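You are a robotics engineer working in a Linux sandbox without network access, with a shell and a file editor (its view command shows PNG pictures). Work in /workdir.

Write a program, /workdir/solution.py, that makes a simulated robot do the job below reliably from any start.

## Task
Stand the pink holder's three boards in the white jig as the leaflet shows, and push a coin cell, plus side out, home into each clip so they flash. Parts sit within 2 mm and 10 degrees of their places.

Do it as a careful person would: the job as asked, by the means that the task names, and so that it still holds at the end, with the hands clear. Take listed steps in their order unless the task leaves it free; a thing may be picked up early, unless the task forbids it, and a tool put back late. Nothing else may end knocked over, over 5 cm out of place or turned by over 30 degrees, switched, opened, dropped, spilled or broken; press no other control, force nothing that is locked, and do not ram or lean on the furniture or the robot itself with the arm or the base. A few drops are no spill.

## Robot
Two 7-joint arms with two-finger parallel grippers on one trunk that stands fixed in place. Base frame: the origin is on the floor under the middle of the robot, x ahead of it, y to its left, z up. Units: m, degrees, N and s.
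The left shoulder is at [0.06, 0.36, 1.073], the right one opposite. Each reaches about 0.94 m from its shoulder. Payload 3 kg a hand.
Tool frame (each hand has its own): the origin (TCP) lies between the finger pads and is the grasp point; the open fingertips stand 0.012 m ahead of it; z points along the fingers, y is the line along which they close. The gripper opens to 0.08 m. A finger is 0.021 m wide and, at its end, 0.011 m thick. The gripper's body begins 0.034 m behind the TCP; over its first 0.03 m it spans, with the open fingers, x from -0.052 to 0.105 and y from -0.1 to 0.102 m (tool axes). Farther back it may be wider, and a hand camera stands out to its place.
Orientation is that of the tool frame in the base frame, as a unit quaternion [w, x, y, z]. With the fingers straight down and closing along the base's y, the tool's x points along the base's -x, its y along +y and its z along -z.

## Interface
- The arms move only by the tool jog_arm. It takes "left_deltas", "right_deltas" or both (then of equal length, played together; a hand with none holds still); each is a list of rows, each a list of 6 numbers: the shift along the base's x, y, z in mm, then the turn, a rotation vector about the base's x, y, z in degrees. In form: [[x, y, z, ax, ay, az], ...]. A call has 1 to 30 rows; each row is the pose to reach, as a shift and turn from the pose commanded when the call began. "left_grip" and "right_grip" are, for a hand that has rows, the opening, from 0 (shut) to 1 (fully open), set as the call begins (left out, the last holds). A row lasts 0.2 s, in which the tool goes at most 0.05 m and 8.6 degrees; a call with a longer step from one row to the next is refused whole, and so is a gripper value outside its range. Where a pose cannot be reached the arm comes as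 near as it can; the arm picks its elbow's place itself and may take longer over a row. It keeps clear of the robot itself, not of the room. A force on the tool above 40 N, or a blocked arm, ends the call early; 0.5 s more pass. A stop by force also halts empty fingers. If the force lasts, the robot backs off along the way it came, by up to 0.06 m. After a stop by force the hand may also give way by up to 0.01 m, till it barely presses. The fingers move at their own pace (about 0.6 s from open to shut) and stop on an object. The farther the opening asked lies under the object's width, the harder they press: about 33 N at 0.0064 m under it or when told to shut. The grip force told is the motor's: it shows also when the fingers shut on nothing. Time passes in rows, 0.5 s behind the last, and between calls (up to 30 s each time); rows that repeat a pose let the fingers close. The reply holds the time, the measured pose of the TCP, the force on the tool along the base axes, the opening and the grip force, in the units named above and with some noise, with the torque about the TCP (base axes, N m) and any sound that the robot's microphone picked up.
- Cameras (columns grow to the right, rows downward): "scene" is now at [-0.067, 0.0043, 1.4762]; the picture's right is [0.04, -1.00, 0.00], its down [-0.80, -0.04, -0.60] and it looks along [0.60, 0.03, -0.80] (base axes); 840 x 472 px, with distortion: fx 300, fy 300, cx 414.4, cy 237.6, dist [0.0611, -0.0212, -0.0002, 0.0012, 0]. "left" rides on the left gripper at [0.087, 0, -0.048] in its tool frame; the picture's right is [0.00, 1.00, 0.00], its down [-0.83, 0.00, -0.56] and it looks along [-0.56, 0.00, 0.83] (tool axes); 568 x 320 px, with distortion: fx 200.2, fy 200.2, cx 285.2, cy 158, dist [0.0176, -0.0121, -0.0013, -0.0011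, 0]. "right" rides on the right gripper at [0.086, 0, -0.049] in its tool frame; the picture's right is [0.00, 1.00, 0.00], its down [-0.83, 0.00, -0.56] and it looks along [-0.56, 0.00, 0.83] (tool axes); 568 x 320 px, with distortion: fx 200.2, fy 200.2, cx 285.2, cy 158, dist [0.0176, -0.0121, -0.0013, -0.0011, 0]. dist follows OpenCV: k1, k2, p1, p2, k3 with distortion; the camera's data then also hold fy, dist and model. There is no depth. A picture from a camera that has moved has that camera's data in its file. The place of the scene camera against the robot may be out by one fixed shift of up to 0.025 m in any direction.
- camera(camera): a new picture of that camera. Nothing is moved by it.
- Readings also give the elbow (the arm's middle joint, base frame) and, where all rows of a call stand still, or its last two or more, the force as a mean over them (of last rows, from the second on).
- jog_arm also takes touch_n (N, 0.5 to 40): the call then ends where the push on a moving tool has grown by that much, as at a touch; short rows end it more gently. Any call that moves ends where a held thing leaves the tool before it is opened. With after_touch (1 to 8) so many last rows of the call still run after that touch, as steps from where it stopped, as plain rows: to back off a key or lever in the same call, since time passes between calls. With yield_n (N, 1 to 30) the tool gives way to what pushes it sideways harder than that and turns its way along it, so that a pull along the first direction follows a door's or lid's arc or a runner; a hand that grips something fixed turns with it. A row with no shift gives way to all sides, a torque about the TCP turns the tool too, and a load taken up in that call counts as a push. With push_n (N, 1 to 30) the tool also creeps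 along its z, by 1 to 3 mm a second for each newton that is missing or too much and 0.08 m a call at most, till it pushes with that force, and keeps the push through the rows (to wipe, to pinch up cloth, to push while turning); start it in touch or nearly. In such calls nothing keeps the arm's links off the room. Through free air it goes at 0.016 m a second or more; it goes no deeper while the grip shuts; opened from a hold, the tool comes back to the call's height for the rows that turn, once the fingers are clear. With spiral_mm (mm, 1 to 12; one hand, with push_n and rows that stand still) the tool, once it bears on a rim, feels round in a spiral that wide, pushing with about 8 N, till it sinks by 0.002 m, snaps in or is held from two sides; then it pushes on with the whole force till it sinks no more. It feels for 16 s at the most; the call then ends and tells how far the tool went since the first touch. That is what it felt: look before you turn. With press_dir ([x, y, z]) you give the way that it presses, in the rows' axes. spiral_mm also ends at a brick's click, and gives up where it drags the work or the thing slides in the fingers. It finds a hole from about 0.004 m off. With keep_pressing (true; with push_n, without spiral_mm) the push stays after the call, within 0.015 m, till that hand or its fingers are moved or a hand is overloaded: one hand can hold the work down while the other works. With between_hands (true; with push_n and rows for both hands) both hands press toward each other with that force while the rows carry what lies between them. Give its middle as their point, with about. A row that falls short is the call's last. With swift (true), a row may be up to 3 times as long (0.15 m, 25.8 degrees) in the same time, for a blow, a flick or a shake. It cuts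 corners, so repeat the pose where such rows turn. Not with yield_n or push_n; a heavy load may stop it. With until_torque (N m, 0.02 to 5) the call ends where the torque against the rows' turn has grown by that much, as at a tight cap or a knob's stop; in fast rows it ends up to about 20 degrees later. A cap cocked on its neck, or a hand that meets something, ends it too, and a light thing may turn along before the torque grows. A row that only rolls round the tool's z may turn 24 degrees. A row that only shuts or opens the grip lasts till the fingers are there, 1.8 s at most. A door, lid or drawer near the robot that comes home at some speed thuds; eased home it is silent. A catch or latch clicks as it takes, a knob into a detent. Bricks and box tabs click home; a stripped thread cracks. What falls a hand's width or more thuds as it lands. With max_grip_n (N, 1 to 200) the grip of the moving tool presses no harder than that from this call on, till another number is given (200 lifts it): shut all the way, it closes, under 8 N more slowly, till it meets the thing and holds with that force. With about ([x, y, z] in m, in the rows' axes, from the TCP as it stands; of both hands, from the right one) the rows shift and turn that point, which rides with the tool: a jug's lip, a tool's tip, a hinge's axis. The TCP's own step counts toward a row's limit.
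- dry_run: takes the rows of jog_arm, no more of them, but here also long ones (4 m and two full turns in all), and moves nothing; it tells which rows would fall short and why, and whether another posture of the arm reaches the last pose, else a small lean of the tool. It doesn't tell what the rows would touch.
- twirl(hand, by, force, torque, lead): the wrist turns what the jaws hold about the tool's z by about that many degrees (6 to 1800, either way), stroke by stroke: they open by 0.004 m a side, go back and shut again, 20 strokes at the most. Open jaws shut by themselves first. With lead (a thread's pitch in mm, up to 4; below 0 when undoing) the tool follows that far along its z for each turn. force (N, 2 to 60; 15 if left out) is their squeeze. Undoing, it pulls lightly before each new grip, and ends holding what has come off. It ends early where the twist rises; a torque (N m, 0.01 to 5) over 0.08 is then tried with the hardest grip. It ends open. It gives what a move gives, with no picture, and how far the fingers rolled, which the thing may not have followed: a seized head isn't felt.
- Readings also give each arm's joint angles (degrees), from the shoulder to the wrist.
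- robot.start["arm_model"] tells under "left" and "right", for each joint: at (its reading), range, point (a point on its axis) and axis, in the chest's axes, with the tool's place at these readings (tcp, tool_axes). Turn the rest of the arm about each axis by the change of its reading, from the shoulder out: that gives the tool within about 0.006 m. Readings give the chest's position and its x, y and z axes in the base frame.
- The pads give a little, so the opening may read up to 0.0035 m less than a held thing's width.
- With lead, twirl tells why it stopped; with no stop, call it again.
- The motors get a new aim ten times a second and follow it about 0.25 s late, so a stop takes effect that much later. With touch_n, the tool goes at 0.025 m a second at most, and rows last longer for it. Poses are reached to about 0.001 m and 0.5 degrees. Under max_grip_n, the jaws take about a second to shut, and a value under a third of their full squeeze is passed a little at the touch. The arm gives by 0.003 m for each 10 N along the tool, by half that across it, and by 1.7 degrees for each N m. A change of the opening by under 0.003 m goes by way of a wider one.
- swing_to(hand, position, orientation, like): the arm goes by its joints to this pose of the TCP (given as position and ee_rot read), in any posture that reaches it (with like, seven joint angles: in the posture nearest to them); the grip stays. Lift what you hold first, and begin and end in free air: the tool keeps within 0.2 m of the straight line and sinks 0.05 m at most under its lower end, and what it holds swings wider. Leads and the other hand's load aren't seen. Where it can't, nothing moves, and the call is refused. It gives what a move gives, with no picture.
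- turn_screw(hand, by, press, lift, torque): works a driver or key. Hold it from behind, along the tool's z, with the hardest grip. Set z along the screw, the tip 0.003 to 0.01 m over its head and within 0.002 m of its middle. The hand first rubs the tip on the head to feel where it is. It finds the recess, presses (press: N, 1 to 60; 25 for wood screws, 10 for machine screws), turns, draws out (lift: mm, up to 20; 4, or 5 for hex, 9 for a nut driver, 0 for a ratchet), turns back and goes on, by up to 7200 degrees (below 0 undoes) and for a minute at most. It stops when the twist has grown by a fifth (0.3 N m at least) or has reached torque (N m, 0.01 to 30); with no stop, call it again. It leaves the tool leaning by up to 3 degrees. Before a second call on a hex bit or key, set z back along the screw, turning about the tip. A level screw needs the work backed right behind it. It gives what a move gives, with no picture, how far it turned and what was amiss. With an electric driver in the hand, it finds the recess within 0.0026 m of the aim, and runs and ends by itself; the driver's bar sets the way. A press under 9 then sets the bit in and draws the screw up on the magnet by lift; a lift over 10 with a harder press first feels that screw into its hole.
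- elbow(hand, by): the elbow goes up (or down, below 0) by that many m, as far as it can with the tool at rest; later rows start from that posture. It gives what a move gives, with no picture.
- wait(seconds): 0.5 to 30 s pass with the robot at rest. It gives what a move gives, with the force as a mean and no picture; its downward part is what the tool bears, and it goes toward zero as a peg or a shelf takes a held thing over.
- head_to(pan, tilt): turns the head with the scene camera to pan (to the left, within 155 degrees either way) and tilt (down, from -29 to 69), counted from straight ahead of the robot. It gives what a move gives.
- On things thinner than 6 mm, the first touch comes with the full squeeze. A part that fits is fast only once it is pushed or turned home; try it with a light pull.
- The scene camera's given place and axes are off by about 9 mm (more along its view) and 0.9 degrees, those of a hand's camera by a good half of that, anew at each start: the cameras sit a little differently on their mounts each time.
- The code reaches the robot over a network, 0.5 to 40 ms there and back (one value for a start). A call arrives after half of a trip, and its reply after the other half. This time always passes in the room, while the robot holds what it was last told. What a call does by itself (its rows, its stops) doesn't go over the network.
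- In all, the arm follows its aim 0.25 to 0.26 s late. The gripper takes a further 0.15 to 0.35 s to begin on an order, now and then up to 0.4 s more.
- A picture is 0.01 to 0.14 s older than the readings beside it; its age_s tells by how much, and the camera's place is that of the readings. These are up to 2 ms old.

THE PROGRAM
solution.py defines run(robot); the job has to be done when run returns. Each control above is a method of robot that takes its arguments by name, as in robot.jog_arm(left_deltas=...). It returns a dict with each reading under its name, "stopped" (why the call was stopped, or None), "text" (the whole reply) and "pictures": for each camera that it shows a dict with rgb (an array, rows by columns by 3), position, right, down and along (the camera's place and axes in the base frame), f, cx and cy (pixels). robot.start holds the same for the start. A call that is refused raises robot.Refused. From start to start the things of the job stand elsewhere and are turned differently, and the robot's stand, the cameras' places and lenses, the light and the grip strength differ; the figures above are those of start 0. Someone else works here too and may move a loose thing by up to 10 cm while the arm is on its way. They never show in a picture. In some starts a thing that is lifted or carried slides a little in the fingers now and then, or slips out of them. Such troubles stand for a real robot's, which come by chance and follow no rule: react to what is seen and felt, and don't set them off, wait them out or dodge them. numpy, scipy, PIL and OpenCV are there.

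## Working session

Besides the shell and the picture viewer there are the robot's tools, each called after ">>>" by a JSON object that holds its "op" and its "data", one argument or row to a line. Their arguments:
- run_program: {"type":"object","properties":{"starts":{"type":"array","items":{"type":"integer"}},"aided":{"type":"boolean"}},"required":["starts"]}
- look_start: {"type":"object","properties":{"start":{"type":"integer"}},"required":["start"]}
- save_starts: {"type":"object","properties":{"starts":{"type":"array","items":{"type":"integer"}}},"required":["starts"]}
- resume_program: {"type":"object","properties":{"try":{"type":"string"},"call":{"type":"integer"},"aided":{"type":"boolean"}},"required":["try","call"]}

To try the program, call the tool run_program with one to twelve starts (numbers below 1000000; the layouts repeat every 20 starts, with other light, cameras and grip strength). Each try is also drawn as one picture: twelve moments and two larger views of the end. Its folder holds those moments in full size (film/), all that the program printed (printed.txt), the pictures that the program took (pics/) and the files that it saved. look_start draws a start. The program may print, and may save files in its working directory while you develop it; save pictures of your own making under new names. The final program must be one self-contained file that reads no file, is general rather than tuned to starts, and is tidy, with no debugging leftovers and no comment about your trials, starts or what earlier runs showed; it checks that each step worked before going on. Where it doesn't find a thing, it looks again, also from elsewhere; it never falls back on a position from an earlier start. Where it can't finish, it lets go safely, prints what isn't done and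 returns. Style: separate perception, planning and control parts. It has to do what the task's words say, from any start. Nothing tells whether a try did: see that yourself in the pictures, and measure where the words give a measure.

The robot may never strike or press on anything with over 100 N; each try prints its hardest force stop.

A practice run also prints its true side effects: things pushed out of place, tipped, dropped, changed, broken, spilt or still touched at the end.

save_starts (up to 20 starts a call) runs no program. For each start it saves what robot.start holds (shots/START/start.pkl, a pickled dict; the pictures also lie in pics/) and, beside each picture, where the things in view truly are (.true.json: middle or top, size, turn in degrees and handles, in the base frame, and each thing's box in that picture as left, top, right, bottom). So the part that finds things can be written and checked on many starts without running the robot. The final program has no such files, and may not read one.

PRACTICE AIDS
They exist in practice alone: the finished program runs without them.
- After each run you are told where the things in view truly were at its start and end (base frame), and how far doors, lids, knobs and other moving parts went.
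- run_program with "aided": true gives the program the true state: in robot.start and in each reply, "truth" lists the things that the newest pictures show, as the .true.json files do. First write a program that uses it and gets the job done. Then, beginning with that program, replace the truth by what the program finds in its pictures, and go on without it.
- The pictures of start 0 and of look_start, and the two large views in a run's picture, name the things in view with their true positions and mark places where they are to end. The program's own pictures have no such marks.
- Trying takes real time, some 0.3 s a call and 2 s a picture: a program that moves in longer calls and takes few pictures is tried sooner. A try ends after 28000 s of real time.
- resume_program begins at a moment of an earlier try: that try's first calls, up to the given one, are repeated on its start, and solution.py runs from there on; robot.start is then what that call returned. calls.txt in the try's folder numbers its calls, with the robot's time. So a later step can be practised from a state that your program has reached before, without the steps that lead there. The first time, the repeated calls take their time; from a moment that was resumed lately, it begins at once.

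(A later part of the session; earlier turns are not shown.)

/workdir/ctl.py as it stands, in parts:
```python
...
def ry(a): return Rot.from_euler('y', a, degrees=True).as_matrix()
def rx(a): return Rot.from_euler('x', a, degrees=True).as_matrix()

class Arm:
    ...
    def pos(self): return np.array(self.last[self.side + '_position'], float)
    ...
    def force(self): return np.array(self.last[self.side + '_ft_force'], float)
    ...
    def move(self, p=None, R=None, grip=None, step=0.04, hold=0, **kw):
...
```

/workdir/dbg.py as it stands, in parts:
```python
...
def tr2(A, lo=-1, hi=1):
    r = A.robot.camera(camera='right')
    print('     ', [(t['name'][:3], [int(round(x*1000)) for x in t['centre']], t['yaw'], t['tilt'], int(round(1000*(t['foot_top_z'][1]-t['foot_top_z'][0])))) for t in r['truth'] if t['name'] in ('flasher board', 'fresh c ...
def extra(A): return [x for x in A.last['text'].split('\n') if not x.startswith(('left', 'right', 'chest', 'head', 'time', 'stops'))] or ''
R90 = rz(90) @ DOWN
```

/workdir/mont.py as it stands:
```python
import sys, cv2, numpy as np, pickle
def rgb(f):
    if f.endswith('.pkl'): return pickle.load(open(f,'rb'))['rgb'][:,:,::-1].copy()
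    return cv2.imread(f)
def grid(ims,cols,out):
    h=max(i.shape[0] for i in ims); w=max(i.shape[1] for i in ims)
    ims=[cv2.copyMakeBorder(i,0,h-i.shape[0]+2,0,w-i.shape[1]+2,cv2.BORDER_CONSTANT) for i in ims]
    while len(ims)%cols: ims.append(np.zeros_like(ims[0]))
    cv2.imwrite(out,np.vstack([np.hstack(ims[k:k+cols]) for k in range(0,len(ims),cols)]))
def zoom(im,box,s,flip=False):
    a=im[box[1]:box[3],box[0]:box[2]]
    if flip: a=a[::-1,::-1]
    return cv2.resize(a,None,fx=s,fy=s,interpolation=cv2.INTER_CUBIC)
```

```bash
cd /workdir; cut -c1-150 runs/020_start0/printed.txt
```

```text
e 1.2 start sen [13.4  1.   0.8] F [ 0.2  0.  -0.4] 
    s9.0 sen [9.4 1.4 0.5] F [ 2.3 -0.5 -0.7] 
    s7.0 sen [9.  1.3 0.4] F [ 6.5  0.5 -0. ] 
    s5.0 sen [8.8 1.5 0.3] F [10.8  0.5  1. ] 
    s3.5 sen [8.8 1.7 0.1] F [14.8  0.4  1. ] 
      [('fla', [503, 72, 776], -90.0, 95, 21), ('fre', [502, 66, 784], -90.0, 95, 20)]
    back s9.0 sen [9.4 1.7 0.4] F [ 1.3 -0.4 -0.7] 
    back s10.5 sen [10.9  1.2  0.1] F [-0.2  0.2 -0.1] 
    back s12.0 sen [11.9  1.6  0.2] F [-1.   1.2  0. ] 
    back s14.0 sen [13.8  2.3  0.6] F [-1.6  1.5 -1.3] 
      [('fla', [503, 70, 780], -89.0, 95, 24), ('fre', [501, 63, 789], -90.0, 95, 21)]
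e 1.9 start sen [12.6  1.9  0.3] F [ 0.4 -0.2 -1.2] 
    s9.0 sen [9.9 1.7 0.2] F [ 2.5 -1.1 -0.9] 
    s7.0 sen [8.9 1.5 0.3] F [ 5.5 -1.5 -0.4] 
    s5.0 sen [8.6 1.5 0.3] F [10.  -1.8 -1.2] 
    s3.5 sen [8.5 1.5 0.3] F [13.9 -2.  -0.4] 
      [('fla', [503, 72, 776], -90.0, 95, 21), ('fre', [502, 66, 784], -90.0, 95, 20)]
    back s9.0 sen [9.3 1.4 0.2] F [ 1.3 -0.5 -0.6] 
    back s10.5 sen [10.   2.1  0.1] F [ 0.5 -0.7  0.2] 
    back s12.0 sen [11.7  2.6  0.7] F [ 0.3  0.2 -1.8] 
    back s14.0 sen [14.   2.3  0.4] F [-1.4  1.6 -0.2] 
      [('fla', [503, 70, 780], -89.0, 95, 25), ('fre', [501, 63, 789], -90.0, 96, 20)]
e 2.6 start sen [13.4  2.7  0.8] F [ 0.5 -0.3 -0.2] 
    s9.0 sen [9.6 3.1 0.5] F [ 0.4 -0.5 -0.7] 
    s7.0 sen [8.8 3.2 0.3] F [6.1 0.8 0.5] 
    s5.0 sen [8.5 3.2 0.4] F [ 9.6  0.1 -0.5] 
    s3.5 sen [8.4 3.2 0.5] F [13.5  0.3 -0. ] 
      [('fla', [503, 72, 776], -90.0, 95, 21), ('fre', [502, 67, 785], -90.0, 95, 20)]
    back s9.0 sen [9.1 3.2 0.4] F [ 1.6 -0.1 -0.6] 
    back s10.5 sen [10.9  3.   0.3] F [-0.1  0.2 -0.1] 
    back s12.0 sen [12.3  3.2  0.1] F [-0.9  1.   0.1] 
    back s14.0 sen [13.9  3.6  0.3] F [-0.7  2.   0.3] 
      [('fla', [503, 69, 780], -89.0, 95, 25), ('fre', [501, 64, 790], -90.0, 95, 20)]
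e 3.3 start sen [13.   2.7  0.2] F [ 0.   0.3 -0.1] 
    s9.0 sen [9.7 3.1 0.5] F [ 1.8 -0.7 -0.8] 
    s7.0 sen [8.8 3.2 0.4] F [ 5.1 -1.9 -2.4] 
    s5.0 sen [8.5 3.3 0.4] F [ 9.4 -1.9 -1. ] 
    s3.5 sen [8.1 3.6 0.4] F [15.4 -1.2  0.2] 
      [('fla', [503, 72, 776], -90.0, 95, 21), ('fre', [502, 67, 785], -90.0, 95, 20)]
    back s9.0 sen [9.1 3.2 0.5] F [ 0.8 -0.9 -1.5] 
    back s10.5 sen [11.   3.8  0.7] F [-0.4  0.1 -2.1] 
    back s12.0 sen [12.3  3.8  0.5] F [-1.3  1.  -0.6] 
    back s14.0 sen [14.2  4.   0.2] F [-0.9  1.6  0.3] 
      [('fla', [503, 69, 780], -89.0, 95, 26), ('fre', [501, 64, 790], -90.0, 96, 20)]
```

```bash
cd /workdir; cat ctl.py dbg.py > solution.py; cat >> solution.py <<'EOF'
def run(robot):
    A = Arm(robot, 'right')
    T = ry(-5); u = np.array([0, -1., 0]); v = T @ [0, 0, 1.]; n = T @ [-1., 0, 0]; R = T @ R90
    C = np.array([504.8, 71.2, 776.3]) + 0.4 * u
    a = np.radians(47); d = u * np.cos(a) + v * np.sin(a); e = -u * np.sin(a) + v * np.cos(a)
    def at(s, off, ee=0.7): return (C + d * s + e * ee + n * (2.05 + off) + v * 17) / 1000
    A.p = at(12, -0.5); A.R = R
    B = np.array([d, e, n])
    def rep(tag): print(tag, 'sen', B @ ((A.pos() - at(0, 0, 0)) * 1000), 'F', B @ np.array(A.last.get('right_mean force', A.force())), extra(A))
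    def dither(shift, turn, reps=3):
        rows = []
        for k in range(reps):
            for f in (0.5, 1, 1, 0, -1, -1, -0.5, 0):
                rows.append([float(x) for x in np.r_[shift * f, turn * f]])
        rows += [[0.] * 6] * 3
        A.last = robot.jog_arm(right_deltas=rows, about=[float(x) for x in -v * 0.017])
    Z = np.zeros(3)
    for s in (7, 4.5):
        A.move(at(s, 0.4, 1.2), step=0.001, hold=3); rep('load s%.1f' % s)
        for name, sh, tu in [('e', e * 3, Z), ('n', n * 2, Z), ('spin', Z, n * 6), ('tilt e', Z, e * 4), ('tilt d', Z, d * 4)]:
            dither(sh, tu); rep('   ' + name); tr2(A)
            if B[0] @ (A.pos() - at(0, 0, 0)) * 1000 < 7: return
EOF
```

```text
(no output)
```

>>> {"op": "resume_program", "data": {
  "try": "006_start0",
  "call": 97,
  "aided": true
}}

```text
start 0: the program ran to its end; ended at 166 s after 20 calls; force stops 0; side effects: try cell1 is still touched; picture: runs/021_start0/film.png
truly, at the start (base frame, m): flasher board middle [0.41, -0.02, 0.768], turned 0.0 degrees; fresh coin cell middle [0.41, 0.13, 0.768], turned -90.0 degrees; flasher board middle [0.41, -0.06, 0.768], turned -180.0 degrees; fresh coin cell middle [0.41, 0.085, 0.768], turned -90.0 degrees; flasher board middle [0.41, -0.1, 0.768], turned 0.0 degrees; fresh coin cell middle [0.41, 0.04, 0.768], turned -90.0 degrees; leaflet middle [0.671, 0.015, 0.883], turned -90.0 degrees; strip of 14 circuit boards middle [0.822, 0.264, 0.753], turned -93.0 degrees; strip of 13 circuit boards middle [0.816, 0.333, 0.777], turned 74.0 degrees; strip of 11 circuit boards middle [0.795, 0.368, 0.774], turned 87.0 degrees; strip of 13 circuit boards middle [0.837, 0.304, 0.765], turned -94.0 degrees; strip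 of 13 circuit boards middle [0.835, 0.293, 0.759], turned 88.0 degrees; strip of 14 circuit boards middle [0.829, 0.34, 0.766], turned -91.0 degrees; strip of 14 circuit boards middle [0.843, 0.3, 0.753], turned -92.0 degrees; strip of 14 circuit boards middle [0.84, 0.335, 0.759], turned 91.0 degrees; strip of 14 circuit boards middle [0.821, 0.369, 0.762], turned 94.0 degrees
truly, at the end (base frame, m): flasher board middle [0.503, 0.072, 0.776], turned -90.0 degrees; fresh coin cell middle [0.502, 0.066, 0.785], turned -91.0 degrees; fresh coin cell middle [0.41, 0.085, 0.768], turned -90.0 degrees; flasher board middle [0.41, -0.1, 0.768], turned 0.0 degrees; fresh coin cell middle [0.41, 0.04, 0.768], turned -90.0 degrees; leaflet middle [0.671, 0.015, 0.883], turned -90.0 degrees; plug charger middle [0.615, 0.585, 0.762], turned 105.0 degrees; strip of 14 circuit boards middle [0.822, 0.264, 0.753], turned -93.0 degrees; parts tray middle [0.86, -0.06, 0.767], turned 87.0 degrees; strip of 13 circuit boards middle [0.835, 0.293, 0.759], turned 88.0 degrees; strip of 13 circuit boards middle [0.837, 0.304, 0.765], turned -94.0 degrees; strip of 13 circuit boards middle [0.816, 0.333, 0.777], turned 74.0 degrees; strip of 14 circuit boards middle [0.843, 0.3, 0.753], turned -92.0 degrees; strip of 11 circuit boards middle [0.795, 0.368, 0.774], turned 87.0 degrees; strip of 14 circuit boards middle [0.829, 0.34, 0.766], turned -91.0 degrees; strip of 14 circuit boards middle [0.84, 0.335, 0.759], turned 91.0 degrees
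load s7.0 sen [ 8.9  1.1 -0.1] F [ 8.  -0.4  1. ] 
   e sen [ 9.   1.1 -0.1] F [ 6.2 -1.   0.7] 
      [('fla', [503, 72, 776], -90.0, 95, 22), ('fre', [502, 65, 784], -90.0, 95, 20)]
   n sen [8.9 1.2 0.1] F [ 4.1 -0.4 -0.6] 
      [('fla', [503, 72, 776], -90.0, 94, 22), ('fre', [502, 65, 784], -90.0, 95, 20)]
   spin sen [ 8.6  1.4 -0.2] F [5.9 0.7 0.7] 
      [('fla', [503, 72, 776], -90.0, 94, 22), ('fre', [502, 66, 784], -90.0, 95, 20)]
   tilt e sen [8.3 1.7 0.3] F [ 4.8 -0.1 -0.5] 
      [('fla', [503, 72, 776], -90.0, 95, 22), ('fre', [502, 66, 784], -90.0, 96, 20)]
   tilt d sen [8.1 1.8 0.3] F [ 4.9 -0.5 -1.6] 
      [('fla', [503, 72, 776], -90.0, 95, 22), ('fre', [502, 66, 784], -90.0, 95, 21)]
load s4.5 sen [7.7 1.8 0.1] F [11.   0.4  0.3] 
   e sen [ 7.6  1.8 -0.1] F [11.3  0.7  1.1] 
      [('fla', [503, 72, 776], -90.0, 94, 21), ('fre', [502, 66, 784], -90.0, 94, 20)]
   n sen [7.3 1.8 0. ] F [10.8  0.4 -0. ] 
      [('fla', [503, 72, 776], -90.0, 94, 21), ('fre', [502, 66, 784], -90.0, 95, 21)]
   spin sen [ 7.2  2.8 -0.1] F [9.2 1.9 1.1] 
      [('fla', [503, 72, 776], -90.0, 94, 22), ('fre', [502, 66, 785], -91.0, 95, 22)]
   tilt e sen [6.9 2.6 0.1] F [ 7.2  0.8 -0.1] 
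      [('fla', [503, 72, 776], -90.0, 95, 22), ('fre', [502, 66, 785], -91.0, 95, 22)]
```

```bash
cd /workdir; cat ctl.py dbg.py > solution.py; cat >> solution.py <<'EOF'
def run(robot):
    A = Arm(robot, 'right')
    T = ry(-5); u = np.array([0, -1., 0]); v = T @ [0, 0, 1.]; n = T @ [-1., 0, 0]; R = T @ R90
    a = np.radians(47); d = u * np.cos(a) + v * np.sin(a); e = -u * np.sin(a) + v * np.cos(a)
    B = np.array([u, v, n])
    C = np.array([504.8, 15, 776.3])
    def at(uu, vv, nn): return (C + u * uu + v * (vv + 12) + n * nn) / 1000
    def rep(tag): print(tag, 'uvn', B @ ((A.pos() - at(0, 0, 0)) * 1000), 'F', B @ np.array(A.last.get('right_mean force', A.force())), extra(A))
    A.move(at(5, 30, 6), R, grip=0.0)
    for nn, slope in [(6, 0), (6, 0.8), (-3, 0), (-3, 0.8), (6, 2.0)]:
        print('n', nn, 'slope', slope)
        A.move(at(5, 18, nn), step=0.005, hold=1)
        A.move(at(5, 15.5, nn), step=0.005, hold=1); rep('  start')
        for dv in (2, 4, 7, 10):
            A.move(at(5 - slope * dv, 15 - dv, nn + 0.2 * dv), step=0.002, hold=3); rep('  %d' % dv)
            if A.last['stopped']: break
        A.move(at(5, 17, nn), step=0.005); A.move(at(5, 32, nn), step=0.005); tr2(A, 0, 0.04)
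EOF
```

```text
(no output)
```

>>> {"op": "resume_program", "data": {
  "try": "014_start0",
  "call": 117,
  "aided": true
}}

```text
start 0: the program ran to its end; ended at 251 s after 46 calls; force stops 0; side effects: none; picture: runs/022_start0/film.png
truly, at the start (base frame, m): flasher board middle [0.41, -0.02, 0.768], turned 0.0 degrees; fresh coin cell middle [0.41, 0.13, 0.768], turned -90.0 degrees; flasher board middle [0.41, -0.06, 0.768], turned -180.0 degrees; fresh coin cell middle [0.41, 0.085, 0.768], turned -90.0 degrees; flasher board middle [0.41, -0.1, 0.768], turned 0.0 degrees; fresh coin cell middle [0.41, 0.04, 0.768], turned -90.0 degrees; leaflet middle [0.671, 0.015, 0.883], turned -90.0 degrees; strip of 14 circuit boards middle [0.822, 0.264, 0.753], turned -93.0 degrees; strip of 13 circuit boards middle [0.816, 0.333, 0.777], turned 74.0 degrees; strip of 11 circuit boards middle [0.795, 0.368, 0.774], turned 87.0 degrees; strip of 13 circuit boards middle [0.837, 0.304, 0.765], turned -94.0 degrees; strip of 13 circuit boards middle [0.835, 0.293, 0.759], turned 88.0 degrees; strip of 14 circuit boards middle [0.829, 0.34, 0.766], turned -91.0 degrees; strip of 14 circuit boards middle [0.843, 0.3, 0.753], turned -92.0 degrees; strip of 14 circuit boards middle [0.84, 0.335, 0.759], turned 91.0 degrees; strip of 14 circuit boards middle [0.821, 0.369, 0.762], turned 94.0 degrees
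truly, at the end (base frame, m): flasher board middle [0.503, 0.071, 0.776], turned -90.0 degrees; fresh coin cell middle [0.502, 0.064, 0.783], turned -91.0 degrees; flasher board middle [0.503, 0.015, 0.776], turned -90.0 degrees; fresh coin cell middle [0.502, 0.01, 0.78], turned -90.0 degrees; flasher board middle [0.557, 0.008, 0.753], turned -4.0 degrees; fresh coin cell middle [0.563, 0.044, 0.752], turned -25.0 degrees; leaflet middle [0.671, 0.015, 0.883], turned -90.0 degrees; plug charger middle [0.615, 0.585, 0.762], turned 105.0 degrees; parts tray middle [0.86, -0.06, 0.767], turned 87.0 degrees; strip of 14 circuit boards middle [0.822, 0.264, 0.753], turned -93.0 degrees; strip of 13 circuit boards middle [0.835, 0.293, 0.759], turned 88.0 degrees
n 6 slope 0
  start uvn [ 4.3 15.9  5.3] F [-0.6 -0.4 -0.1] 
  2 uvn [ 4.4 13.9  5.9] F [ 0.4  1.5 -0.1] 
  4 uvn [ 4.3 13.7  5.7] F [ 0.8  4.7 -0.2] 
  7 uvn [ 4.  13.4  5.5] F [ 2.2 10.9  0.6] 
  10 uvn [ 3.7 13.2  5.2] F [ 4.8 17.2  0.9] 
      [('fla', [503, 15, 776], -90.0, 95, 21), ('fre', [502, 10, 780], -91.0, 96, 21), ('fla', [557, 8, 753], -4.0, 0, 6)]
n 6 slope 0.8
  start uvn [ 4.8 16.4  6.5] F [-0.3 -0.1  0.5] 
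  2 uvn [ 2.6 14.1  6.7] F [0.3 1.  0. ] 
  4 uvn [ 1.6 13.5  5.9] F [2.3 4.7 0.3] 
  7 uvn [-0.6 13.3  6.2] F [ 5.7 11.2  0.2] 
  10 uvn [-2.  13.   5.4] F [ 8.8 17.7  0.8] 
      [('fla', [503, 15, 776], -90.0, 95, 21), ('fre', [502, 10, 780], -91.0, 96, 21), ('fla', [557, 8, 753], -4.0, 0, 6)]
n -3 slope 0
  start uvn [ 4.1 16.5 -3.3] F [-0.2  0.6  0.6] 
  2 uvn [ 4.1 14.  -3.4] F [ 0.   0.6 -0.1] 
  4 uvn [ 3.9 13.5 -3.6] F [0.8 4.5 0.4] 
  7 uvn [ 3.7 13.  -3.8] F [ 2.1 10.9  1. ] 
  10 uvn [ 3.8 12.4 -3.1] F [ 2.1 14.5  0.7] 
      [('fla', [503, 15, 776], -90.0, 95, 21), ('fre', [502, 10, 780], -91.0, 96, 21), ('fla', [557, 8, 753], -4.0, 0, 6)]
n -3 slope 0.8
  start uvn [ 4.7 16.4 -3.5] F [-0.7 -0.2  0.5] 
  2 uvn [ 2.4 13.9 -3.1] F [ 0.6  1.1 -0.1] 
  4 uvn [ 2.  13.4 -3.4] F [3.2 5.4 0.4] 
  7 uvn [ 0.9 13.  -3.1] F [ 7.8 10.1 -0.3] 
  10 uvn [ 0.6 12.2 -3.4] F [14.3 17.   0.7] 
      [('fla', [503, 15, 776], -90.0, 95, 21), ('fre', [502, 10, 780], -91.0, 96, 21), ('fla', [557, 8, 753], -4.0, 0, 6)]
n 6 slope 2.0
  start uvn [ 4.5 16.3  5.6] F [-0.6 -0.6 -1.1] 
  2 uvn [ 0.4 13.9  6.2] F [ 0.   0.5 -0.1] 
  4 uvn [-3.5 13.6  6.1] F [ 1.8  3.8 -0.7] 
  7 uvn [-8.4 13.   5.7] F [5.  9.7 0.3] 
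  10 uvn [-13.8   9.9   5.6] F [5.7 9.6 0.1] 
      [('fla', [503, 15, 776], -90.0, 95, 21), ('fre', [502, 10, 780], -90.0, 95, 21), ('fla', [557, 8, 753], -4.0, 0, 6)]
```

```bash
cd /workdir; cut -c1-170 runs/022_start0/printed.txt | head -20
```

```text
n 6 slope 0
  start uvn [ 4.3 15.9  5.3] F [-0.6 -0.4 -0.1] 
  2 uvn [ 4.4 13.9  5.9] F [ 0.4  1.5 -0.1] 
  4 uvn [ 4.3 13.7  5.7] F [ 0.8  4.7 -0.2] 
  7 uvn [ 4.  13.4  5.5] F [ 2.2 10.9  0.6] 
  10 uvn [ 3.7 13.2  5.2] F [ 4.8 17.2  0.9] 
      [('fla', [503, 15, 776], -90.0, 95, 21), ('fre', [502, 10, 780], -91.0, 96, 21), ('fla', [557, 8, 753], -4.0, 0, 6)]
n 6 slope 0.8
  start uvn [ 4.8 16.4  6.5] F [-0.3 -0.1  0.5] 
  2 uvn [ 2.6 14.1  6.7] F [0.3 1.  0. ] 
  4 uvn [ 1.6 13.5  5.9] F [2.3 4.7 0.3] 
  7 uvn [-0.6 13.3  6.2] F [ 5.7 11.2  0.2] 
  10 uvn [-2.  13.   5.4] F [ 8.8 17.7  0.8] 
      [('fla', [503, 15, 776], -90.0, 95, 21), ('fre', [502, 10, 780], -91.0, 96, 21), ('fla', [557, 8, 753], -4.0, 0, 6)]
n -3 slope 0
  start uvn [ 4.1 16.5 -3.3] F [-0.2  0.6  0.6] 
  2 uvn [ 4.1 14.  -3.4] F [ 0.   0.6 -0.1] 
  4 uvn [ 3.9 13.5 -3.6] F [0.8 4.5 0.4] 
  7 uvn [ 3.7 13.  -3.8] F [ 2.1 10.9  1. ] 
  10 uvn [ 3.8 12.4 -3.1] F [ 2.1 14.5  0.7] 
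```

```bash
cd /workdir; cat ctl.py dbg.py > solution.py; cat >> solution.py <<'EOF'
def run(robot):
    A = Arm(robot, 'right')
    T = ry(-5); u = np.array([0, -1., 0]); v = T @ [0, 0, 1.]; n = T @ [-1., 0, 0]; R = T @ R90
    a = np.radians(47); d = u * np.cos(a) + v * np.sin(a); e = -u * np.sin(a) + v * np.cos(a)
    B = np.array([u, v, n])
    C = np.array([504.8, 15, 776.3]) + 0.4 * u
    def pu(s): return (C + d * (s + 10) + n * (2.05 + 0.12 * max(0, 10 - s)) + u * 9 + v * 12) / 1000
    def rep(tag): print(tag, 'uvn', B @ (A.pos() * 1000 - C), 'F', B @ np.array(A.last.get('right_mean force', A.force())), extra(A))
    rep('begin'); tr2(A, -1, 0.04)
    p0 = A.p.copy(); p1 = pu(0) + np.array([d, e, n]).T @ [0.0268, 0.0126, -0.0043] - v * 0.002
    for k in [0.3, 0.5, 0.6, 0.65, 0.7, 0.75, 0.8, 0.85, 0.9, 0.95, 1.0]:
        A.move(p0 + (p1 - p0) * k, step=0.002, hold=2); rep('k%.2f' % k); tr2(A, -1, 0.04)
EOF
```

```text
(no output)
```

>>> {"op": "resume_program", "data": {
  "try": "014_start0",
  "call": 111,
  "aided": true
}}

```text
start 0: the program ran to its end; ended at 191 s after 23 calls; force stops 0; side effects: try cell3 is still touched; picture: runs/023_start0/film.png
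truly, at the start (base frame, m): flasher board middle [0.41, -0.02, 0.768], turned 0.0 degrees; fresh coin cell middle [0.41, 0.13, 0.768], turned -90.0 degrees; flasher board middle [0.41, -0.06, 0.768], turned -180.0 degrees; fresh coin cell middle [0.41, 0.085, 0.768], turned -90.0 degrees; flasher board middle [0.41, -0.1, 0.768], turned 0.0 degrees; fresh coin cell middle [0.41, 0.04, 0.768], turned -90.0 degrees; leaflet middle [0.671, 0.015, 0.883], turned -90.0 degrees; strip of 14 circuit boards middle [0.822, 0.264, 0.753], turned -93.0 degrees; strip of 13 circuit boards middle [0.816, 0.333, 0.777], turned 74.0 degrees; strip of 11 circuit boards middle [0.795, 0.368, 0.774], turned 87.0 degrees; strip of 13 circuit boards middle [0.837, 0.304, 0.765], turned -94.0 degrees; strip of 13 circuit boards middle [0.835, 0.293, 0.759], turned 88.0 degrees; strip of 14 circuit boards middle [0.829, 0.34, 0.766], turned -91.0 degrees; strip of 14 circuit boards middle [0.843, 0.3, 0.753], turned -92.0 degrees; strip of 14 circuit boards middle [0.84, 0.335, 0.759], turned 91.0 degrees; strip of 14 circuit boards middle [0.821, 0.369, 0.762], turned 94.0 degrees
truly, at the end (base frame, m): flasher board middle [0.503, 0.071, 0.776], turned -90.0 degrees; fresh coin cell middle [0.502, 0.064, 0.783], turned -91.0 degrees; flasher board middle [0.503, 0.015, 0.776], turned -90.0 degrees; fresh coin cell middle [0.501, 0.008, 0.783], turned -92.0 degrees; flasher board middle [0.506, 0.014, 0.8], turned -89.0 degrees; fresh coin cell middle [0.504, 0.006, 0.806], turned -91.0 degrees; leaflet middle [0.671, 0.015, 0.883], turned -90.0 degrees; plug charger middle [0.615, 0.585, 0.762], turned 105.0 degrees; parts tray middle [0.86, -0.06, 0.767], turned 87.0 degrees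; strip of 14 circuit boards middle [0.822, 0.264, 0.753], turned -93.0 degrees
begin uvn [81.4 52.4  2. ] F [ 0.2 -1.3  0.3] ['taken']
      [('fla', [503, 16, 776], -90.0, 95, 21), ('fla', [501, -43, 805], -89.0, 94, 27), ('fre', [500, -51, 811], -91.0, 95, 22)]
k0.30 uvn [63.8 50.9  1.3] F [ 0.   0.  -0.2] 
      [('fla', [503, 16, 776], -90.0, 95, 21), ('fla', [502, -25, 804], -89.0, 94, 26), ('fre', [501, -33, 810], -91.0, 95, 22)]
k0.50 uvn [52.6 49.3  0.8] F [-0.1 -0.1  0.1] 
      [('fla', [503, 16, 776], -90.0, 95, 21), ('fla', [503, -14, 802], -89.0, 94, 27), ('fre', [501, -22, 808], -91.0, 95, 22)]
k0.60 uvn [47.1 48.8  0.5] F [-0.1  0.4  0.3] 
      [('fla', [503, 16, 776], -90.0, 95, 21), ('fre', [502, 8, 783], -90.0, 96, 21), ('fla', [503, -9, 802], -89.0, 94, 26), ('fre', [502, -17, 808], -91.0, 95, 22)]
k0.65 uvn [45.  49.   0.6] F [-0.3  0.1  0.1] 
      [('fla', [503, 16, 776], -90.0, 95, 21), ('fre', [502, 8, 783], -90.0, 96, 21), ('fla', [503, -6, 802], -89.0, 94, 26), ('fre', [502, -14, 808], -91.0, 95, 22)]
k0.70 uvn [41.8 48.1 -0.4] F [-0.5 -0.1 -0.4] 
      [('fla', [503, 15, 776], -90.0, 95, 21), ('fre', [502, 8, 783], -90.0, 96, 21), ('fla', [504, -3, 801], -89.0, 94, 27), ('fre', [503, -11, 807], -91.0, 95, 22)]
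k0.75 uvn [38.2 48.5 -0.2] F [ 0.   0.1 -0.1] 
      [('fla', [503, 16, 776], -90.0, 95, 21), ('fre', [502, 8, 783], -91.0, 96, 20), ('fla', [504, 0, 801], -89.0, 94, 27), ('fre', [503, -8, 807], -91.0, 95, 22)]
k0.80 uvn [35.9 47.4 -0.2] F [ 0.1 -0.1 -0.2] 
      [('fla', [503, 16, 776], -90.0, 96, 21), ('fre', [501, 8, 783], -92.0, 98, 20), ('fla', [504, 3, 801], -89.0, 94, 27), ('fre', [503, -5, 806], -91.0, 95, 21)]
k0.85 uvn [33.4 47.5 -0.3] F [ 0.2 -0.   0.4] 
      [('fla', [503, 16, 776], -90.0, 96, 21), ('fre', [501, 8, 783], -92.0, 98, 20), ('fla', [504, 5, 801], -89.0, 94, 27), ('fre', [503, -3, 807], -91.0, 95, 22)]
k0.90 uvn [30.1 47.1 -0.6] F [-0.2 -0.   0.1] 
      [('fla', [503, 15, 776], -90.0, 95, 21), ('fre', [501, 8, 783], -92.0, 97, 20), ('fla', [505, 9, 800], -89.0, 94, 26), ('fre', [503, 0, 806], -91.0, 95, 22)]
k0.95 uvn [27.  47.3 -1.1] F [0.  0.2 0.2] 
      [('fla', [503, 15, 776], -90.0, 95, 21), ('fre', [501, 8, 783], -92.0, 97, 20), ('fla', [505, 12, 800], -89.0, 94, 27), ('fre', [504, 3, 806], -91.0, 95, 22)]
k1.00 uvn [24.6 46.8 -1.7] F [ 0.1  0.3 -0.1] 
      [('fla', [503, 15, 776], -90.0, 95, 21), ('fre', [501, 8, 783], -92.0, 97, 20), ('fla', [506, 14, 800], -89.0, 94, 26), ('fre', [504, 6, 806], -91.0, 95, 22)]
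```

```bash
cd /workdir; cut -c1-200 runs/023_start0/printed.txt | head -8
```

```text
begin uvn [81.4 52.4  2. ] F [ 0.2 -1.3  0.3] ['taken']
      [('fla', [503, 16, 776], -90.0, 95, 21), ('fla', [501, -43, 805], -89.0, 94, 27), ('fre', [500, -51, 811], -91.0, 95, 22)]
k0.30 uvn [63.8 50.9  1.3] F [ 0.   0.  -0.2] 
      [('fla', [503, 16, 776], -90.0, 95, 21), ('fla', [502, -25, 804], -89.0, 94, 26), ('fre', [501, -33, 810], -91.0, 95, 22)]
k0.50 uvn [52.6 49.3  0.8] F [-0.1 -0.1  0.1] 
      [('fla', [503, 16, 776], -90.0, 95, 21), ('fla', [503, -14, 802], -89.0, 94, 27), ('fre', [501, -22, 808], -91.0, 95, 22)]
k0.60 uvn [47.1 48.8  0.5] F [-0.1  0.4  0.3] 
      [('fla', [503, 16, 776], -90.0, 95, 21), ('fre', [502, 8, 783], -90.0, 96, 21), ('fla', [503, -9, 802], -89.0, 94, 26), ('fre', [502, -17, 808], -91.0, 95, 22)]
```

```bash
cd /workdir; cat ctl.py dbg.py > solution.py; cat >> solution.py <<'EOF'
def run(robot):
    A = Arm(robot, 'right')
    T = ry(-5); u = np.array([0, -1., 0]); v = T @ [0, 0, 1.]; n = T @ [-1., 0, 0]; R = T @ R90
    C = np.array([504.8, 71.2, 776.3]) + 0.4 * u
    a = np.radians(47); d = u * np.cos(a) + v * np.sin(a); e = -u * np.sin(a) + v * np.cos(a)
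    A.p = (C + d * 12 + e * 0.7 + n * 1.55 + v * 17) / 1000; A.R = R
    B = np.array([d, e, n])
    def pose(s, off, ee, Q): return (C + d * (s - 10) + e * ee + n * (2.05 + off) + Q @ (d * 10 + v * 17)) / 1000, Q @ R
    def rep(tag, Q): print(tag, 'sen', B @ ((A.pos() - pose(0, 0, 0, Q)[0]) * 1000), 'F', B @ np.array(A.last.get('right_mean force', A.force())), extra(A))
    for th, off in [(3, 0.3), (3, 1.2), (6, 0.5), (6, 1.5), (10, 1.5), (3, -1), (-3, -1), (0, -2.5)]:
        Q = Rot.from_rotvec(e * th, degrees=True).as_matrix()
        A.move(*pose(12.5, off, 1.0, Q), hold=1); rep('th %d off %.1f' % (th, off), Q)
        for s in (9.5, 7.5):
            A.move(*pose(s, off, 1.0, Q), step=0.001, hold=3); rep('    s%.1f' % s, Q)
        tr2(A)
        if B[0] @ (A.pos() - pose(0, 0, 0, Q)[0]) * 1000 < 8.3: break
        A.move(*pose(12.5, off, 1.0, Q), hold=1); rep('    back', Q); tr2(A)
EOF
```

```text
(no output)
```

>>> {"op": "resume_program", "data": {
  "try": "006_start0",
  "call": 97,
  "aided": true
}}

```text
start 0: the program ran to its end; ended at 150 s after 48 calls; force stops 0; side effects: try cell1 is still touched; picture: runs/024_start0/film.png
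truly, at the start (base frame, m): flasher board middle [0.41, -0.02, 0.768], turned 0.0 degrees; fresh coin cell middle [0.41, 0.13, 0.768], turned -90.0 degrees; flasher board middle [0.41, -0.06, 0.768], turned -180.0 degrees; fresh coin cell middle [0.41, 0.085, 0.768], turned -90.0 degrees; flasher board middle [0.41, -0.1, 0.768], turned 0.0 degrees; fresh coin cell middle [0.41, 0.04, 0.768], turned -90.0 degrees; leaflet middle [0.671, 0.015, 0.883], turned -90.0 degrees; strip of 14 circuit boards middle [0.822, 0.264, 0.753], turned -93.0 degrees; strip of 13 circuit boards middle [0.816, 0.333, 0.777], turned 74.0 degrees; strip of 11 circuit boards middle [0.795, 0.368, 0.774], turned 87.0 degrees; strip of 13 circuit boards middle [0.837, 0.304, 0.765], turned -94.0 degrees; strip of 13 circuit boards middle [0.835, 0.293, 0.759], turned 88.0 degrees; strip of 14 circuit boards middle [0.829, 0.34, 0.766], turned -91.0 degrees; strip of 14 circuit boards middle [0.843, 0.3, 0.753], turned -92.0 degrees; strip of 14 circuit boards middle [0.84, 0.335, 0.759], turned 91.0 degrees; strip of 14 circuit boards middle [0.821, 0.369, 0.762], turned 94.0 degrees
truly, at the end (base frame, m): flasher board middle [0.504, 0.07, 0.778], turned -90.0 degrees; fresh coin cell middle [0.503, 0.063, 0.786], turned -90.0 degrees; fresh coin cell middle [0.41, 0.085, 0.768], turned -90.0 degrees; flasher board middle [0.41, -0.1, 0.768], turned 0.0 degrees; fresh coin cell middle [0.41, 0.04, 0.768], turned -90.0 degrees; leaflet middle [0.671, 0.015, 0.883], turned -90.0 degrees; plug charger middle [0.615, 0.585, 0.762], turned 105.0 degrees; parts tray middle [0.86, -0.06, 0.767], turned 87.0 degrees; strip of 14 circuit boards middle [0.822, 0.264, 0.753], turned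 -93.0 degrees; strip of 13 circuit boards middle [0.835, 0.293, 0.759], turned 88.0 degrees; strip of 13 circuit boards middle [0.837, 0.304, 0.765], turned -94.0 degrees; strip of 13 circuit boards middle [0.816, 0.333, 0.777], turned 74.0 degrees; strip of 14 circuit boards middle [0.843, 0.3, 0.753], turned -92.0 degrees; strip of 11 circuit boards middle [0.795, 0.368, 0.774], turned 87.0 degrees; strip of 14 circuit boards middle [0.829, 0.34, 0.766], turned -91.0 degrees; strip of 14 circuit boards middle [0.84, 0.335, 0.759], turned 91.0 degrees
.3] F [ 6.   0.6 -0.6] 
      [('fla', [503, 72, 776], -89.0, 93, 21), ('fre', [502, 65, 785], -89.0, 93, 20)]
    back sen [11.8  0.8  0.6] F [-2.   0.8 -2.6] 
      [('fla', [503, 70, 776], -89.0, 94, 21), ('fre', [502, 63, 786], -89.0, 94, 20)]
th 6 off 0.5 sen [11.9  1.2  0.5] F [-1.8 -0.6 -1.9] 
    s9.5 sen [11.2  1.2  0. ] F [4.7 0.7 0.3] 
    s7.5 sen [10.7  1.8  0.2] F [8.8 0.8 1.3] 
      [('fla', [504, 72, 776], -89.0, 90, 21), ('fre', [503, 65, 786], -88.0, 90, 20)]
    back sen [11.2  1.7  0.5] F [-3.3  0.9 -3.2] 
      [('fla', [504, 71, 776], -89.0, 91, 21), ('fre', [503, 64, 786], -88.0, 91, 20)]
th 6 off 1.5 sen [11.4  1.4  0.3] F [-4.2  0.6 -4.2] 
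    s9.5 sen [10.9  1.5  0.2] F [ 4.3  0.8 -2.2] 
    s7.5 sen [10.4  1.7  0.4] F [ 8.1  0.8 -1.7] 
      [('fla', [504, 72, 776], -89.0, 90, 21), ('fre', [503, 65, 786], -88.0, 91, 20)]
    back sen [12.1  1.3  0.9] F [-3.1  0.2 -3.8] 
      [('fla', [503, 70, 776], -89.0, 92, 21), ('fre', [502, 63, 786], -88.0, 93, 20)]
th 10 off 1.5 sen [12.   1.2  1. ] F [ 0.6 -0.2 -3.3] 
    s9.5 sen [11.4  1.3  1.1] F [ 7.7 -0.2  0.1] 
    s7.5 sen [11.   1.5  0.8] F [10.4  1.   1.6] 
      [('fla', [504, 71, 776], -89.0, 90, 21), ('fre', [503, 64, 786], -88.0, 90, 20)]
    back sen [11.1  1.4  0.9] F [-2.4  0.9 -4.4] 
      [('fla', [504, 71, 776], -89.0, 90, 21), ('fre', [503, 64, 786], -88.0, 91, 20)]
th 3 off -1.0 sen [11.6  1.1 -0.2] F [-0.8  1.   0.6] 
    s9.5 sen [11.   1.  -0.6] F [4.  1.5 1.9] 
    s7.5 sen [ 9.9  1.1 -1. ] F [6.7 2.  3.7] 
      [('fla', [504, 72, 776], -89.0, 90, 21), ('fre', [503, 65, 785], -88.0, 90, 20)]
    back sen [11.2  0.5 -0.8] F [-2.   1.7  0.4] 
      [('fla', [504, 70, 777], -89.0, 90, 21), ('fre', [503, 63, 786], -88.0, 91, 20)]
th -3 off -1.0 sen [12.6  0.1 -0.9] F [-0.   0.9 -0.2] 
    s9.5 sen [ 9.8  0.5 -0.5] F [ 3.4 -0.3  2.2] 
    s7.5 sen [ 9.1  1.  -0.8] F [ 9.7 -0.5  3.5] 
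      [('fla', [504, 72, 776], -90.0, 93, 21), ('fre', [502, 65, 784], -92.0, 95, 20)]
    back sen [12.2  1.1 -0.5] F [0.5 1.3 1.5] 
      [('fla', [503, 70, 778], -90.0, 94, 21), ('fre', [502, 63, 787], -92.0, 96, 21)]
th 0 off -2.5 sen [11.5  1.1 -1.3] F [-0.5  1.8  1.7] 
    s9.5 sen [ 9.8  0.8 -0.9] F [2.6 0.7 3.4] 
    s7.5 sen [ 9.1  0.9 -1.2] F [7.9 0.6 4.2] 
      [('fla', [504, 72, 776], -90.0, 90, 21), ('fre', [503, 65, 784], -90.0, 91, 20)]
    back sen [11.6  0.5 -1.5] F [-0.7 -0.6  3.3] 
      [('fla', [504, 70, 778], -90.0, 91, 21), ('fre', [503, 63, 786], -90.0, 92, 20)]
```

```bash
cd /workdir; cut -c1-200 runs/024_start0/printed.txt | head -14
```

```text
th 3 off 0.3 sen [13.2  1.   0.4] F [-0.7  0.2 -1.9] 
    s9.5 sen [10.6  1.4  0.1] F [ 3.3 -0.4 -0.2] 
    s7.5 sen [9.7 1.5 0. ] F [ 6.2  0.  -0.6] 
      [('fla', [503, 72, 776], -89.0, 92, 21), ('fre', [502, 65, 785], -89.0, 93, 20)]
    back sen [12.3  1.2  0.4] F [-2.1 -0.1 -2.1] 
      [('fla', [503, 70, 777], -89.0, 93, 22), ('fre', [502, 63, 787], -88.0, 94, 20)]
th 3 off 1.2 sen [12.3  1.2  0.5] F [-0.9  0.5 -2. ] 
    s9.5 sen [10.3  1.3  0.5] F [ 2.9  0.3 -1.8] 
    s7.5 sen [10.1  1.3  0.3] F [ 6.   0.6 -0.6] 
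      [('fla', [503, 72, 776], -89.0, 93, 21), ('fre', [502, 65, 785], -89.0, 93, 20)]
    back sen [11.8  0.8  0.6] F [-2.   0.8 -2.6] 
      [('fla', [503, 70, 776], -89.0, 94, 21), ('fre', [502, 63, 786], -89.0, 94, 20)]
th 6 off 0.5 sen [11.9  1.2  0.5] F [-1.8 -0.6 -1.9] 
    s9.5 sen [11.2  1.2  0. ] F [4.7 0.7 0.3] 
```

```bash
cd /workdir; cat ctl.py dbg.py > solution.py; cat >> solution.py <<'EOF'
def run(robot):
    A = Arm(robot, 'right')
    T = ry(-5); u = np.array([0, -1., 0]); v = T @ [0, 0, 1.]; n = T @ [-1., 0, 0]; R = T @ R90
    a = np.radians(47); d = u * np.cos(a) + v * np.sin(a); e = -u * np.sin(a) + v * np.cos(a)
    B = np.array([d, e, n])
    for y, ys, (t0, t1) in [(0.13, 71.2, (-16, 5.5)), (0.085, 15, (7, -16.5))]:
        C = np.array([504.8, ys, 776.3]) + 0.4 * u
        def at(s, off, ee=0.7): return (C + d * s + e * ee + n * (2.05 + off) + v * 17) / 1000
        def rep(tag): print(tag, 'sen', B @ ((A.pos() - at(0, 0, 0)) * 1000), 'F', B @ np.array(A.last.get('right_mean force', A.force())), extra(A))
        c = np.array([0.41, y, 0.768])
        def hold(t, up=0): return c + [0, 0, up] + rx(t) @ [0, 0, 0.017], rx(t) @ R90
        A.move([0.41, y, 0.82], R90, grip=0.15)
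        for k in range(2):
            A.move(*hold(t0), step=0.01, hold=1)
            A.move(grip=0.0, hold=4)
            A.move(*hold(t0, 0.002)); A.move(*hold(t1, 0.002)); A.move(*hold(t1), hold=1)
            A.move(grip=0.15, hold=3)
        A.move(*hold(0), hold=1)
        A.move(grip=0.0, hold=4)
        A.move([0.41, y, 0.825], step=0.01)
        A.move(at(40, 3), R)
        A.move(at(21, 3), step=0.005, hold=1)
        A.move(at(21, -0.2), hold=1)
        A.move(at(11, -0.2), step=0.001, hold=2); rep('at11')
        for s in (9, 7.5, 6, 4.5):
            A.move(at(s, 0), step=0.001, hold=2); rep(' s%d' % s)
            if B[0] @ (A.pos() - at(0, 0, 0)) * 1000 < 8: break
        tr2(A)
        A.move(at(9, 0))
        A.move(grip=0.12, hold=3)
        A.move(A.p + v * 0.025, step=0.005); tr2(A)
    y = 0.04
    A.move([0.41, y, 0.82], R90, grip=0.15)
    A.move([0.41, y, 0.7835], step=0.01, hold=1)
    A.move(grip=0.0, hold=4)
    A.move([0.41, y, 0.83], step=0.01)
    A.move(at(45, 0.5), R)
    A.move(at(31, 0.5), step=0.005, hold=1)
    for s in (28, 26, 24, 22, 20, 18):
        A.move(at(s, 0.5), step=0.001, hold=2); rep(' pusher s%d' % s)
    A.move(at(45, 0.5)); tr2(A)
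EOF
```

```text
(no output)
```

>>> {"op": "resume_program", "data": {
  "try": "013_start0",
  "call": 46,
  "aided": true
}}

```text
start 0: the program ran to its end; ended at 175 s after 69 calls; force stops 0; side effects: try cell3 is still touched; picture: runs/025_start0/film.png
truly, at the start (base frame, m): flasher board middle [0.41, -0.02, 0.768], turned 0.0 degrees; fresh coin cell middle [0.41, 0.13, 0.768], turned -90.0 degrees; flasher board middle [0.41, -0.06, 0.768], turned -180.0 degrees; fresh coin cell middle [0.41, 0.085, 0.768], turned -90.0 degrees; flasher board middle [0.41, -0.1, 0.768], turned 0.0 degrees; fresh coin cell middle [0.41, 0.04, 0.768], turned -90.0 degrees; leaflet middle [0.671, 0.015, 0.883], turned -90.0 degrees; strip of 14 circuit boards middle [0.822, 0.264, 0.753], turned -93.0 degrees; strip of 13 circuit boards middle [0.816, 0.333, 0.777], turned 74.0 degrees; strip of 11 circuit boards middle [0.795, 0.368, 0.774], turned 87.0 degrees; strip of 13 circuit boards middle [0.837, 0.304, 0.765], turned -94.0 degrees; strip of 13 circuit boards middle [0.835, 0.293, 0.759], turned 88.0 degrees; strip of 14 circuit boards middle [0.829, 0.34, 0.766], turned -91.0 degrees; strip of 14 circuit boards middle [0.843, 0.3, 0.753], turned -92.0 degrees; strip of 14 circuit boards middle [0.84, 0.335, 0.759], turned 91.0 degrees; strip of 14 circuit boards middle [0.821, 0.369, 0.762], turned 94.0 degrees
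truly, at the end (base frame, m): flasher board middle [0.503, 0.071, 0.776], turned -90.0 degrees; fresh coin cell middle [0.501, 0.064, 0.783], turned -92.0 degrees; flasher board middle [0.503, 0.016, 0.776], turned -90.0 degrees; fresh coin cell middle [0.502, 0.016, 0.776], turned -95.0 degrees; flasher board middle [0.503, -0.041, 0.776], turned -90.0 degrees; fresh coin cell middle [0.499, -0.015, 0.81], turned -90.0 degrees; leaflet middle [0.671, 0.015, 0.883], turned -90.0 degrees; plug charger middle [0.615, 0.585, 0.762], turned 105.0 degrees; strip of 14 circuit boards middle [0.822, 0.264, 0.753], turned -93.0 degrees
at11 sen [12.3  3.6 -1.5] F [12.9  4.2  0.4] 
 s9 sen [11.7  4.  -2.2] F [18.3  5.2  0.7] 
 s7 sen [11.3  4.3 -2.3] F [21.3  5.8  1.1] 
 s6 sen [10.7  5.  -1.7] F [21.   5.5  0.1] 
 s4 sen [ 9.8  5.8 -2. ] F [24.8  7.6  0.2] 
      [('fla', [504, 72, 775], -90.0, 92, 21), ('fre', [503, 65, 783], -91.0, 92, 21), ('fla', [503, 15, 776], -90.0, 95, 21), ('fla', [503, -41, 776], -90.0, 95, 21)]
      [('fla', [503, 71, 776], -90.0, 95, 21), ('fre', [501, 64, 783], -92.0, 97, 21), ('fla', [503, 15, 776], -90.0, 95, 21), ('fla', [503, -41, 776], -90.0, 95, 21)]
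at11 sen [8.1 0.3 0.3] F [-0.1 -0.3  0.1] 
 s9 sen [7.1 0.2 0.3] F [5.9 0.7 0.9] 
      [('fla', [503, 71, 776], -90.0, 95, 21), ('fre', [501, 64, 783], -92.0, 97, 21), ('fla', [503, 16, 776], -90.0, 95, 21), ('fre', [502, 9, 784], -95.0, 95, 28), ('fla', [503, -41, 776], -90.0, 95, 21)]
      [('fla', [503, 71, 776], -90.0, 95, 21), ('fre', [501, 64, 783], -92.0, 97, 21), ('fla', [503, 15, 776], -90.0, 95, 21), ('fre', [501, 9, 785], -98.0, 97, 28), ('fla', [503, -41, 776], -90.0, 95, 21)]
 pusher s28 sen [24.8 -0.5  0.7] F [-0.5 -0.1 -0.5] 
 pusher s26 sen [22.1  0.1  1.1] F [0.1 0.2 0.3] 
 pusher s24 sen [20.9 -0.1  1.1] F [0.2 0.2 0.2] 
 pusher s22 sen [19.   0.2  1.3] F [-0.1 -0.5  0.3] 
 pusher s20 sen [15.9  0.   0.4] F [ 0.1 -0.3  0.2] 
 pusher s18 sen [14.2  0.3  1. ] F [ 0.9 -0.2 -0.2] 
      [('fla', [503, 71, 776], -90.0, 95, 21), ('fre', [501, 64, 783], -92.0, 97, 21), ('fla', [503, 16, 776], -90.0, 95, 21), ('fre', [502, 16, 776], -95.0, 95, 28), ('fla', [503, -41, 776], -90.0, 95, 21), ('fre', [499, -15, 810], -90.0, 95, 19)]
```

```bash
cd /workdir; grep -n camera runs/025_start0/calls.txt; tail -18 runs/025_start0/calls.txt; ls runs/025_start0/pics; python3 -c "
from mont import *
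import glob
fs=sorted(glob.glob('runs/025_start0/pics/*right.png'))[-4:]
grid([zoom(rgb(f),(184,60,384,260),3,True) for f in fs],4,'tmp/a.png')"
```

```text
36:36 67.7 s camera
71:71 117.2 s camera
75:75 122.3 s camera
97:97 152.0 s camera
101:101 157.0 s camera
115:115 175.2 s camera
98 152.8 s jog_arm
99 155.3 s jog_arm
100 157.0 s jog_arm
101 157.0 s camera
102 158.7 s jog_arm
103 160.2 s jog_arm
104 162.1 s jog_arm
105 163.6 s jog_arm
106 164.7 s jog_arm
107 166.1 s jog_arm
108 167.6 s jog_arm
109 168.9 s jog_arm
110 170.4 s jog_arm
111 171.7 s jog_arm
112 173.0 s jog_arm
113 174.5 s jog_arm
114 175.2 s jog_arm
115 175.2 s camera
090_right.json
090_right.png
095_right.json
095_right.png
121_right.json
121_right.png
125_right.json
125_right.png
141_right.json
141_right.png
```

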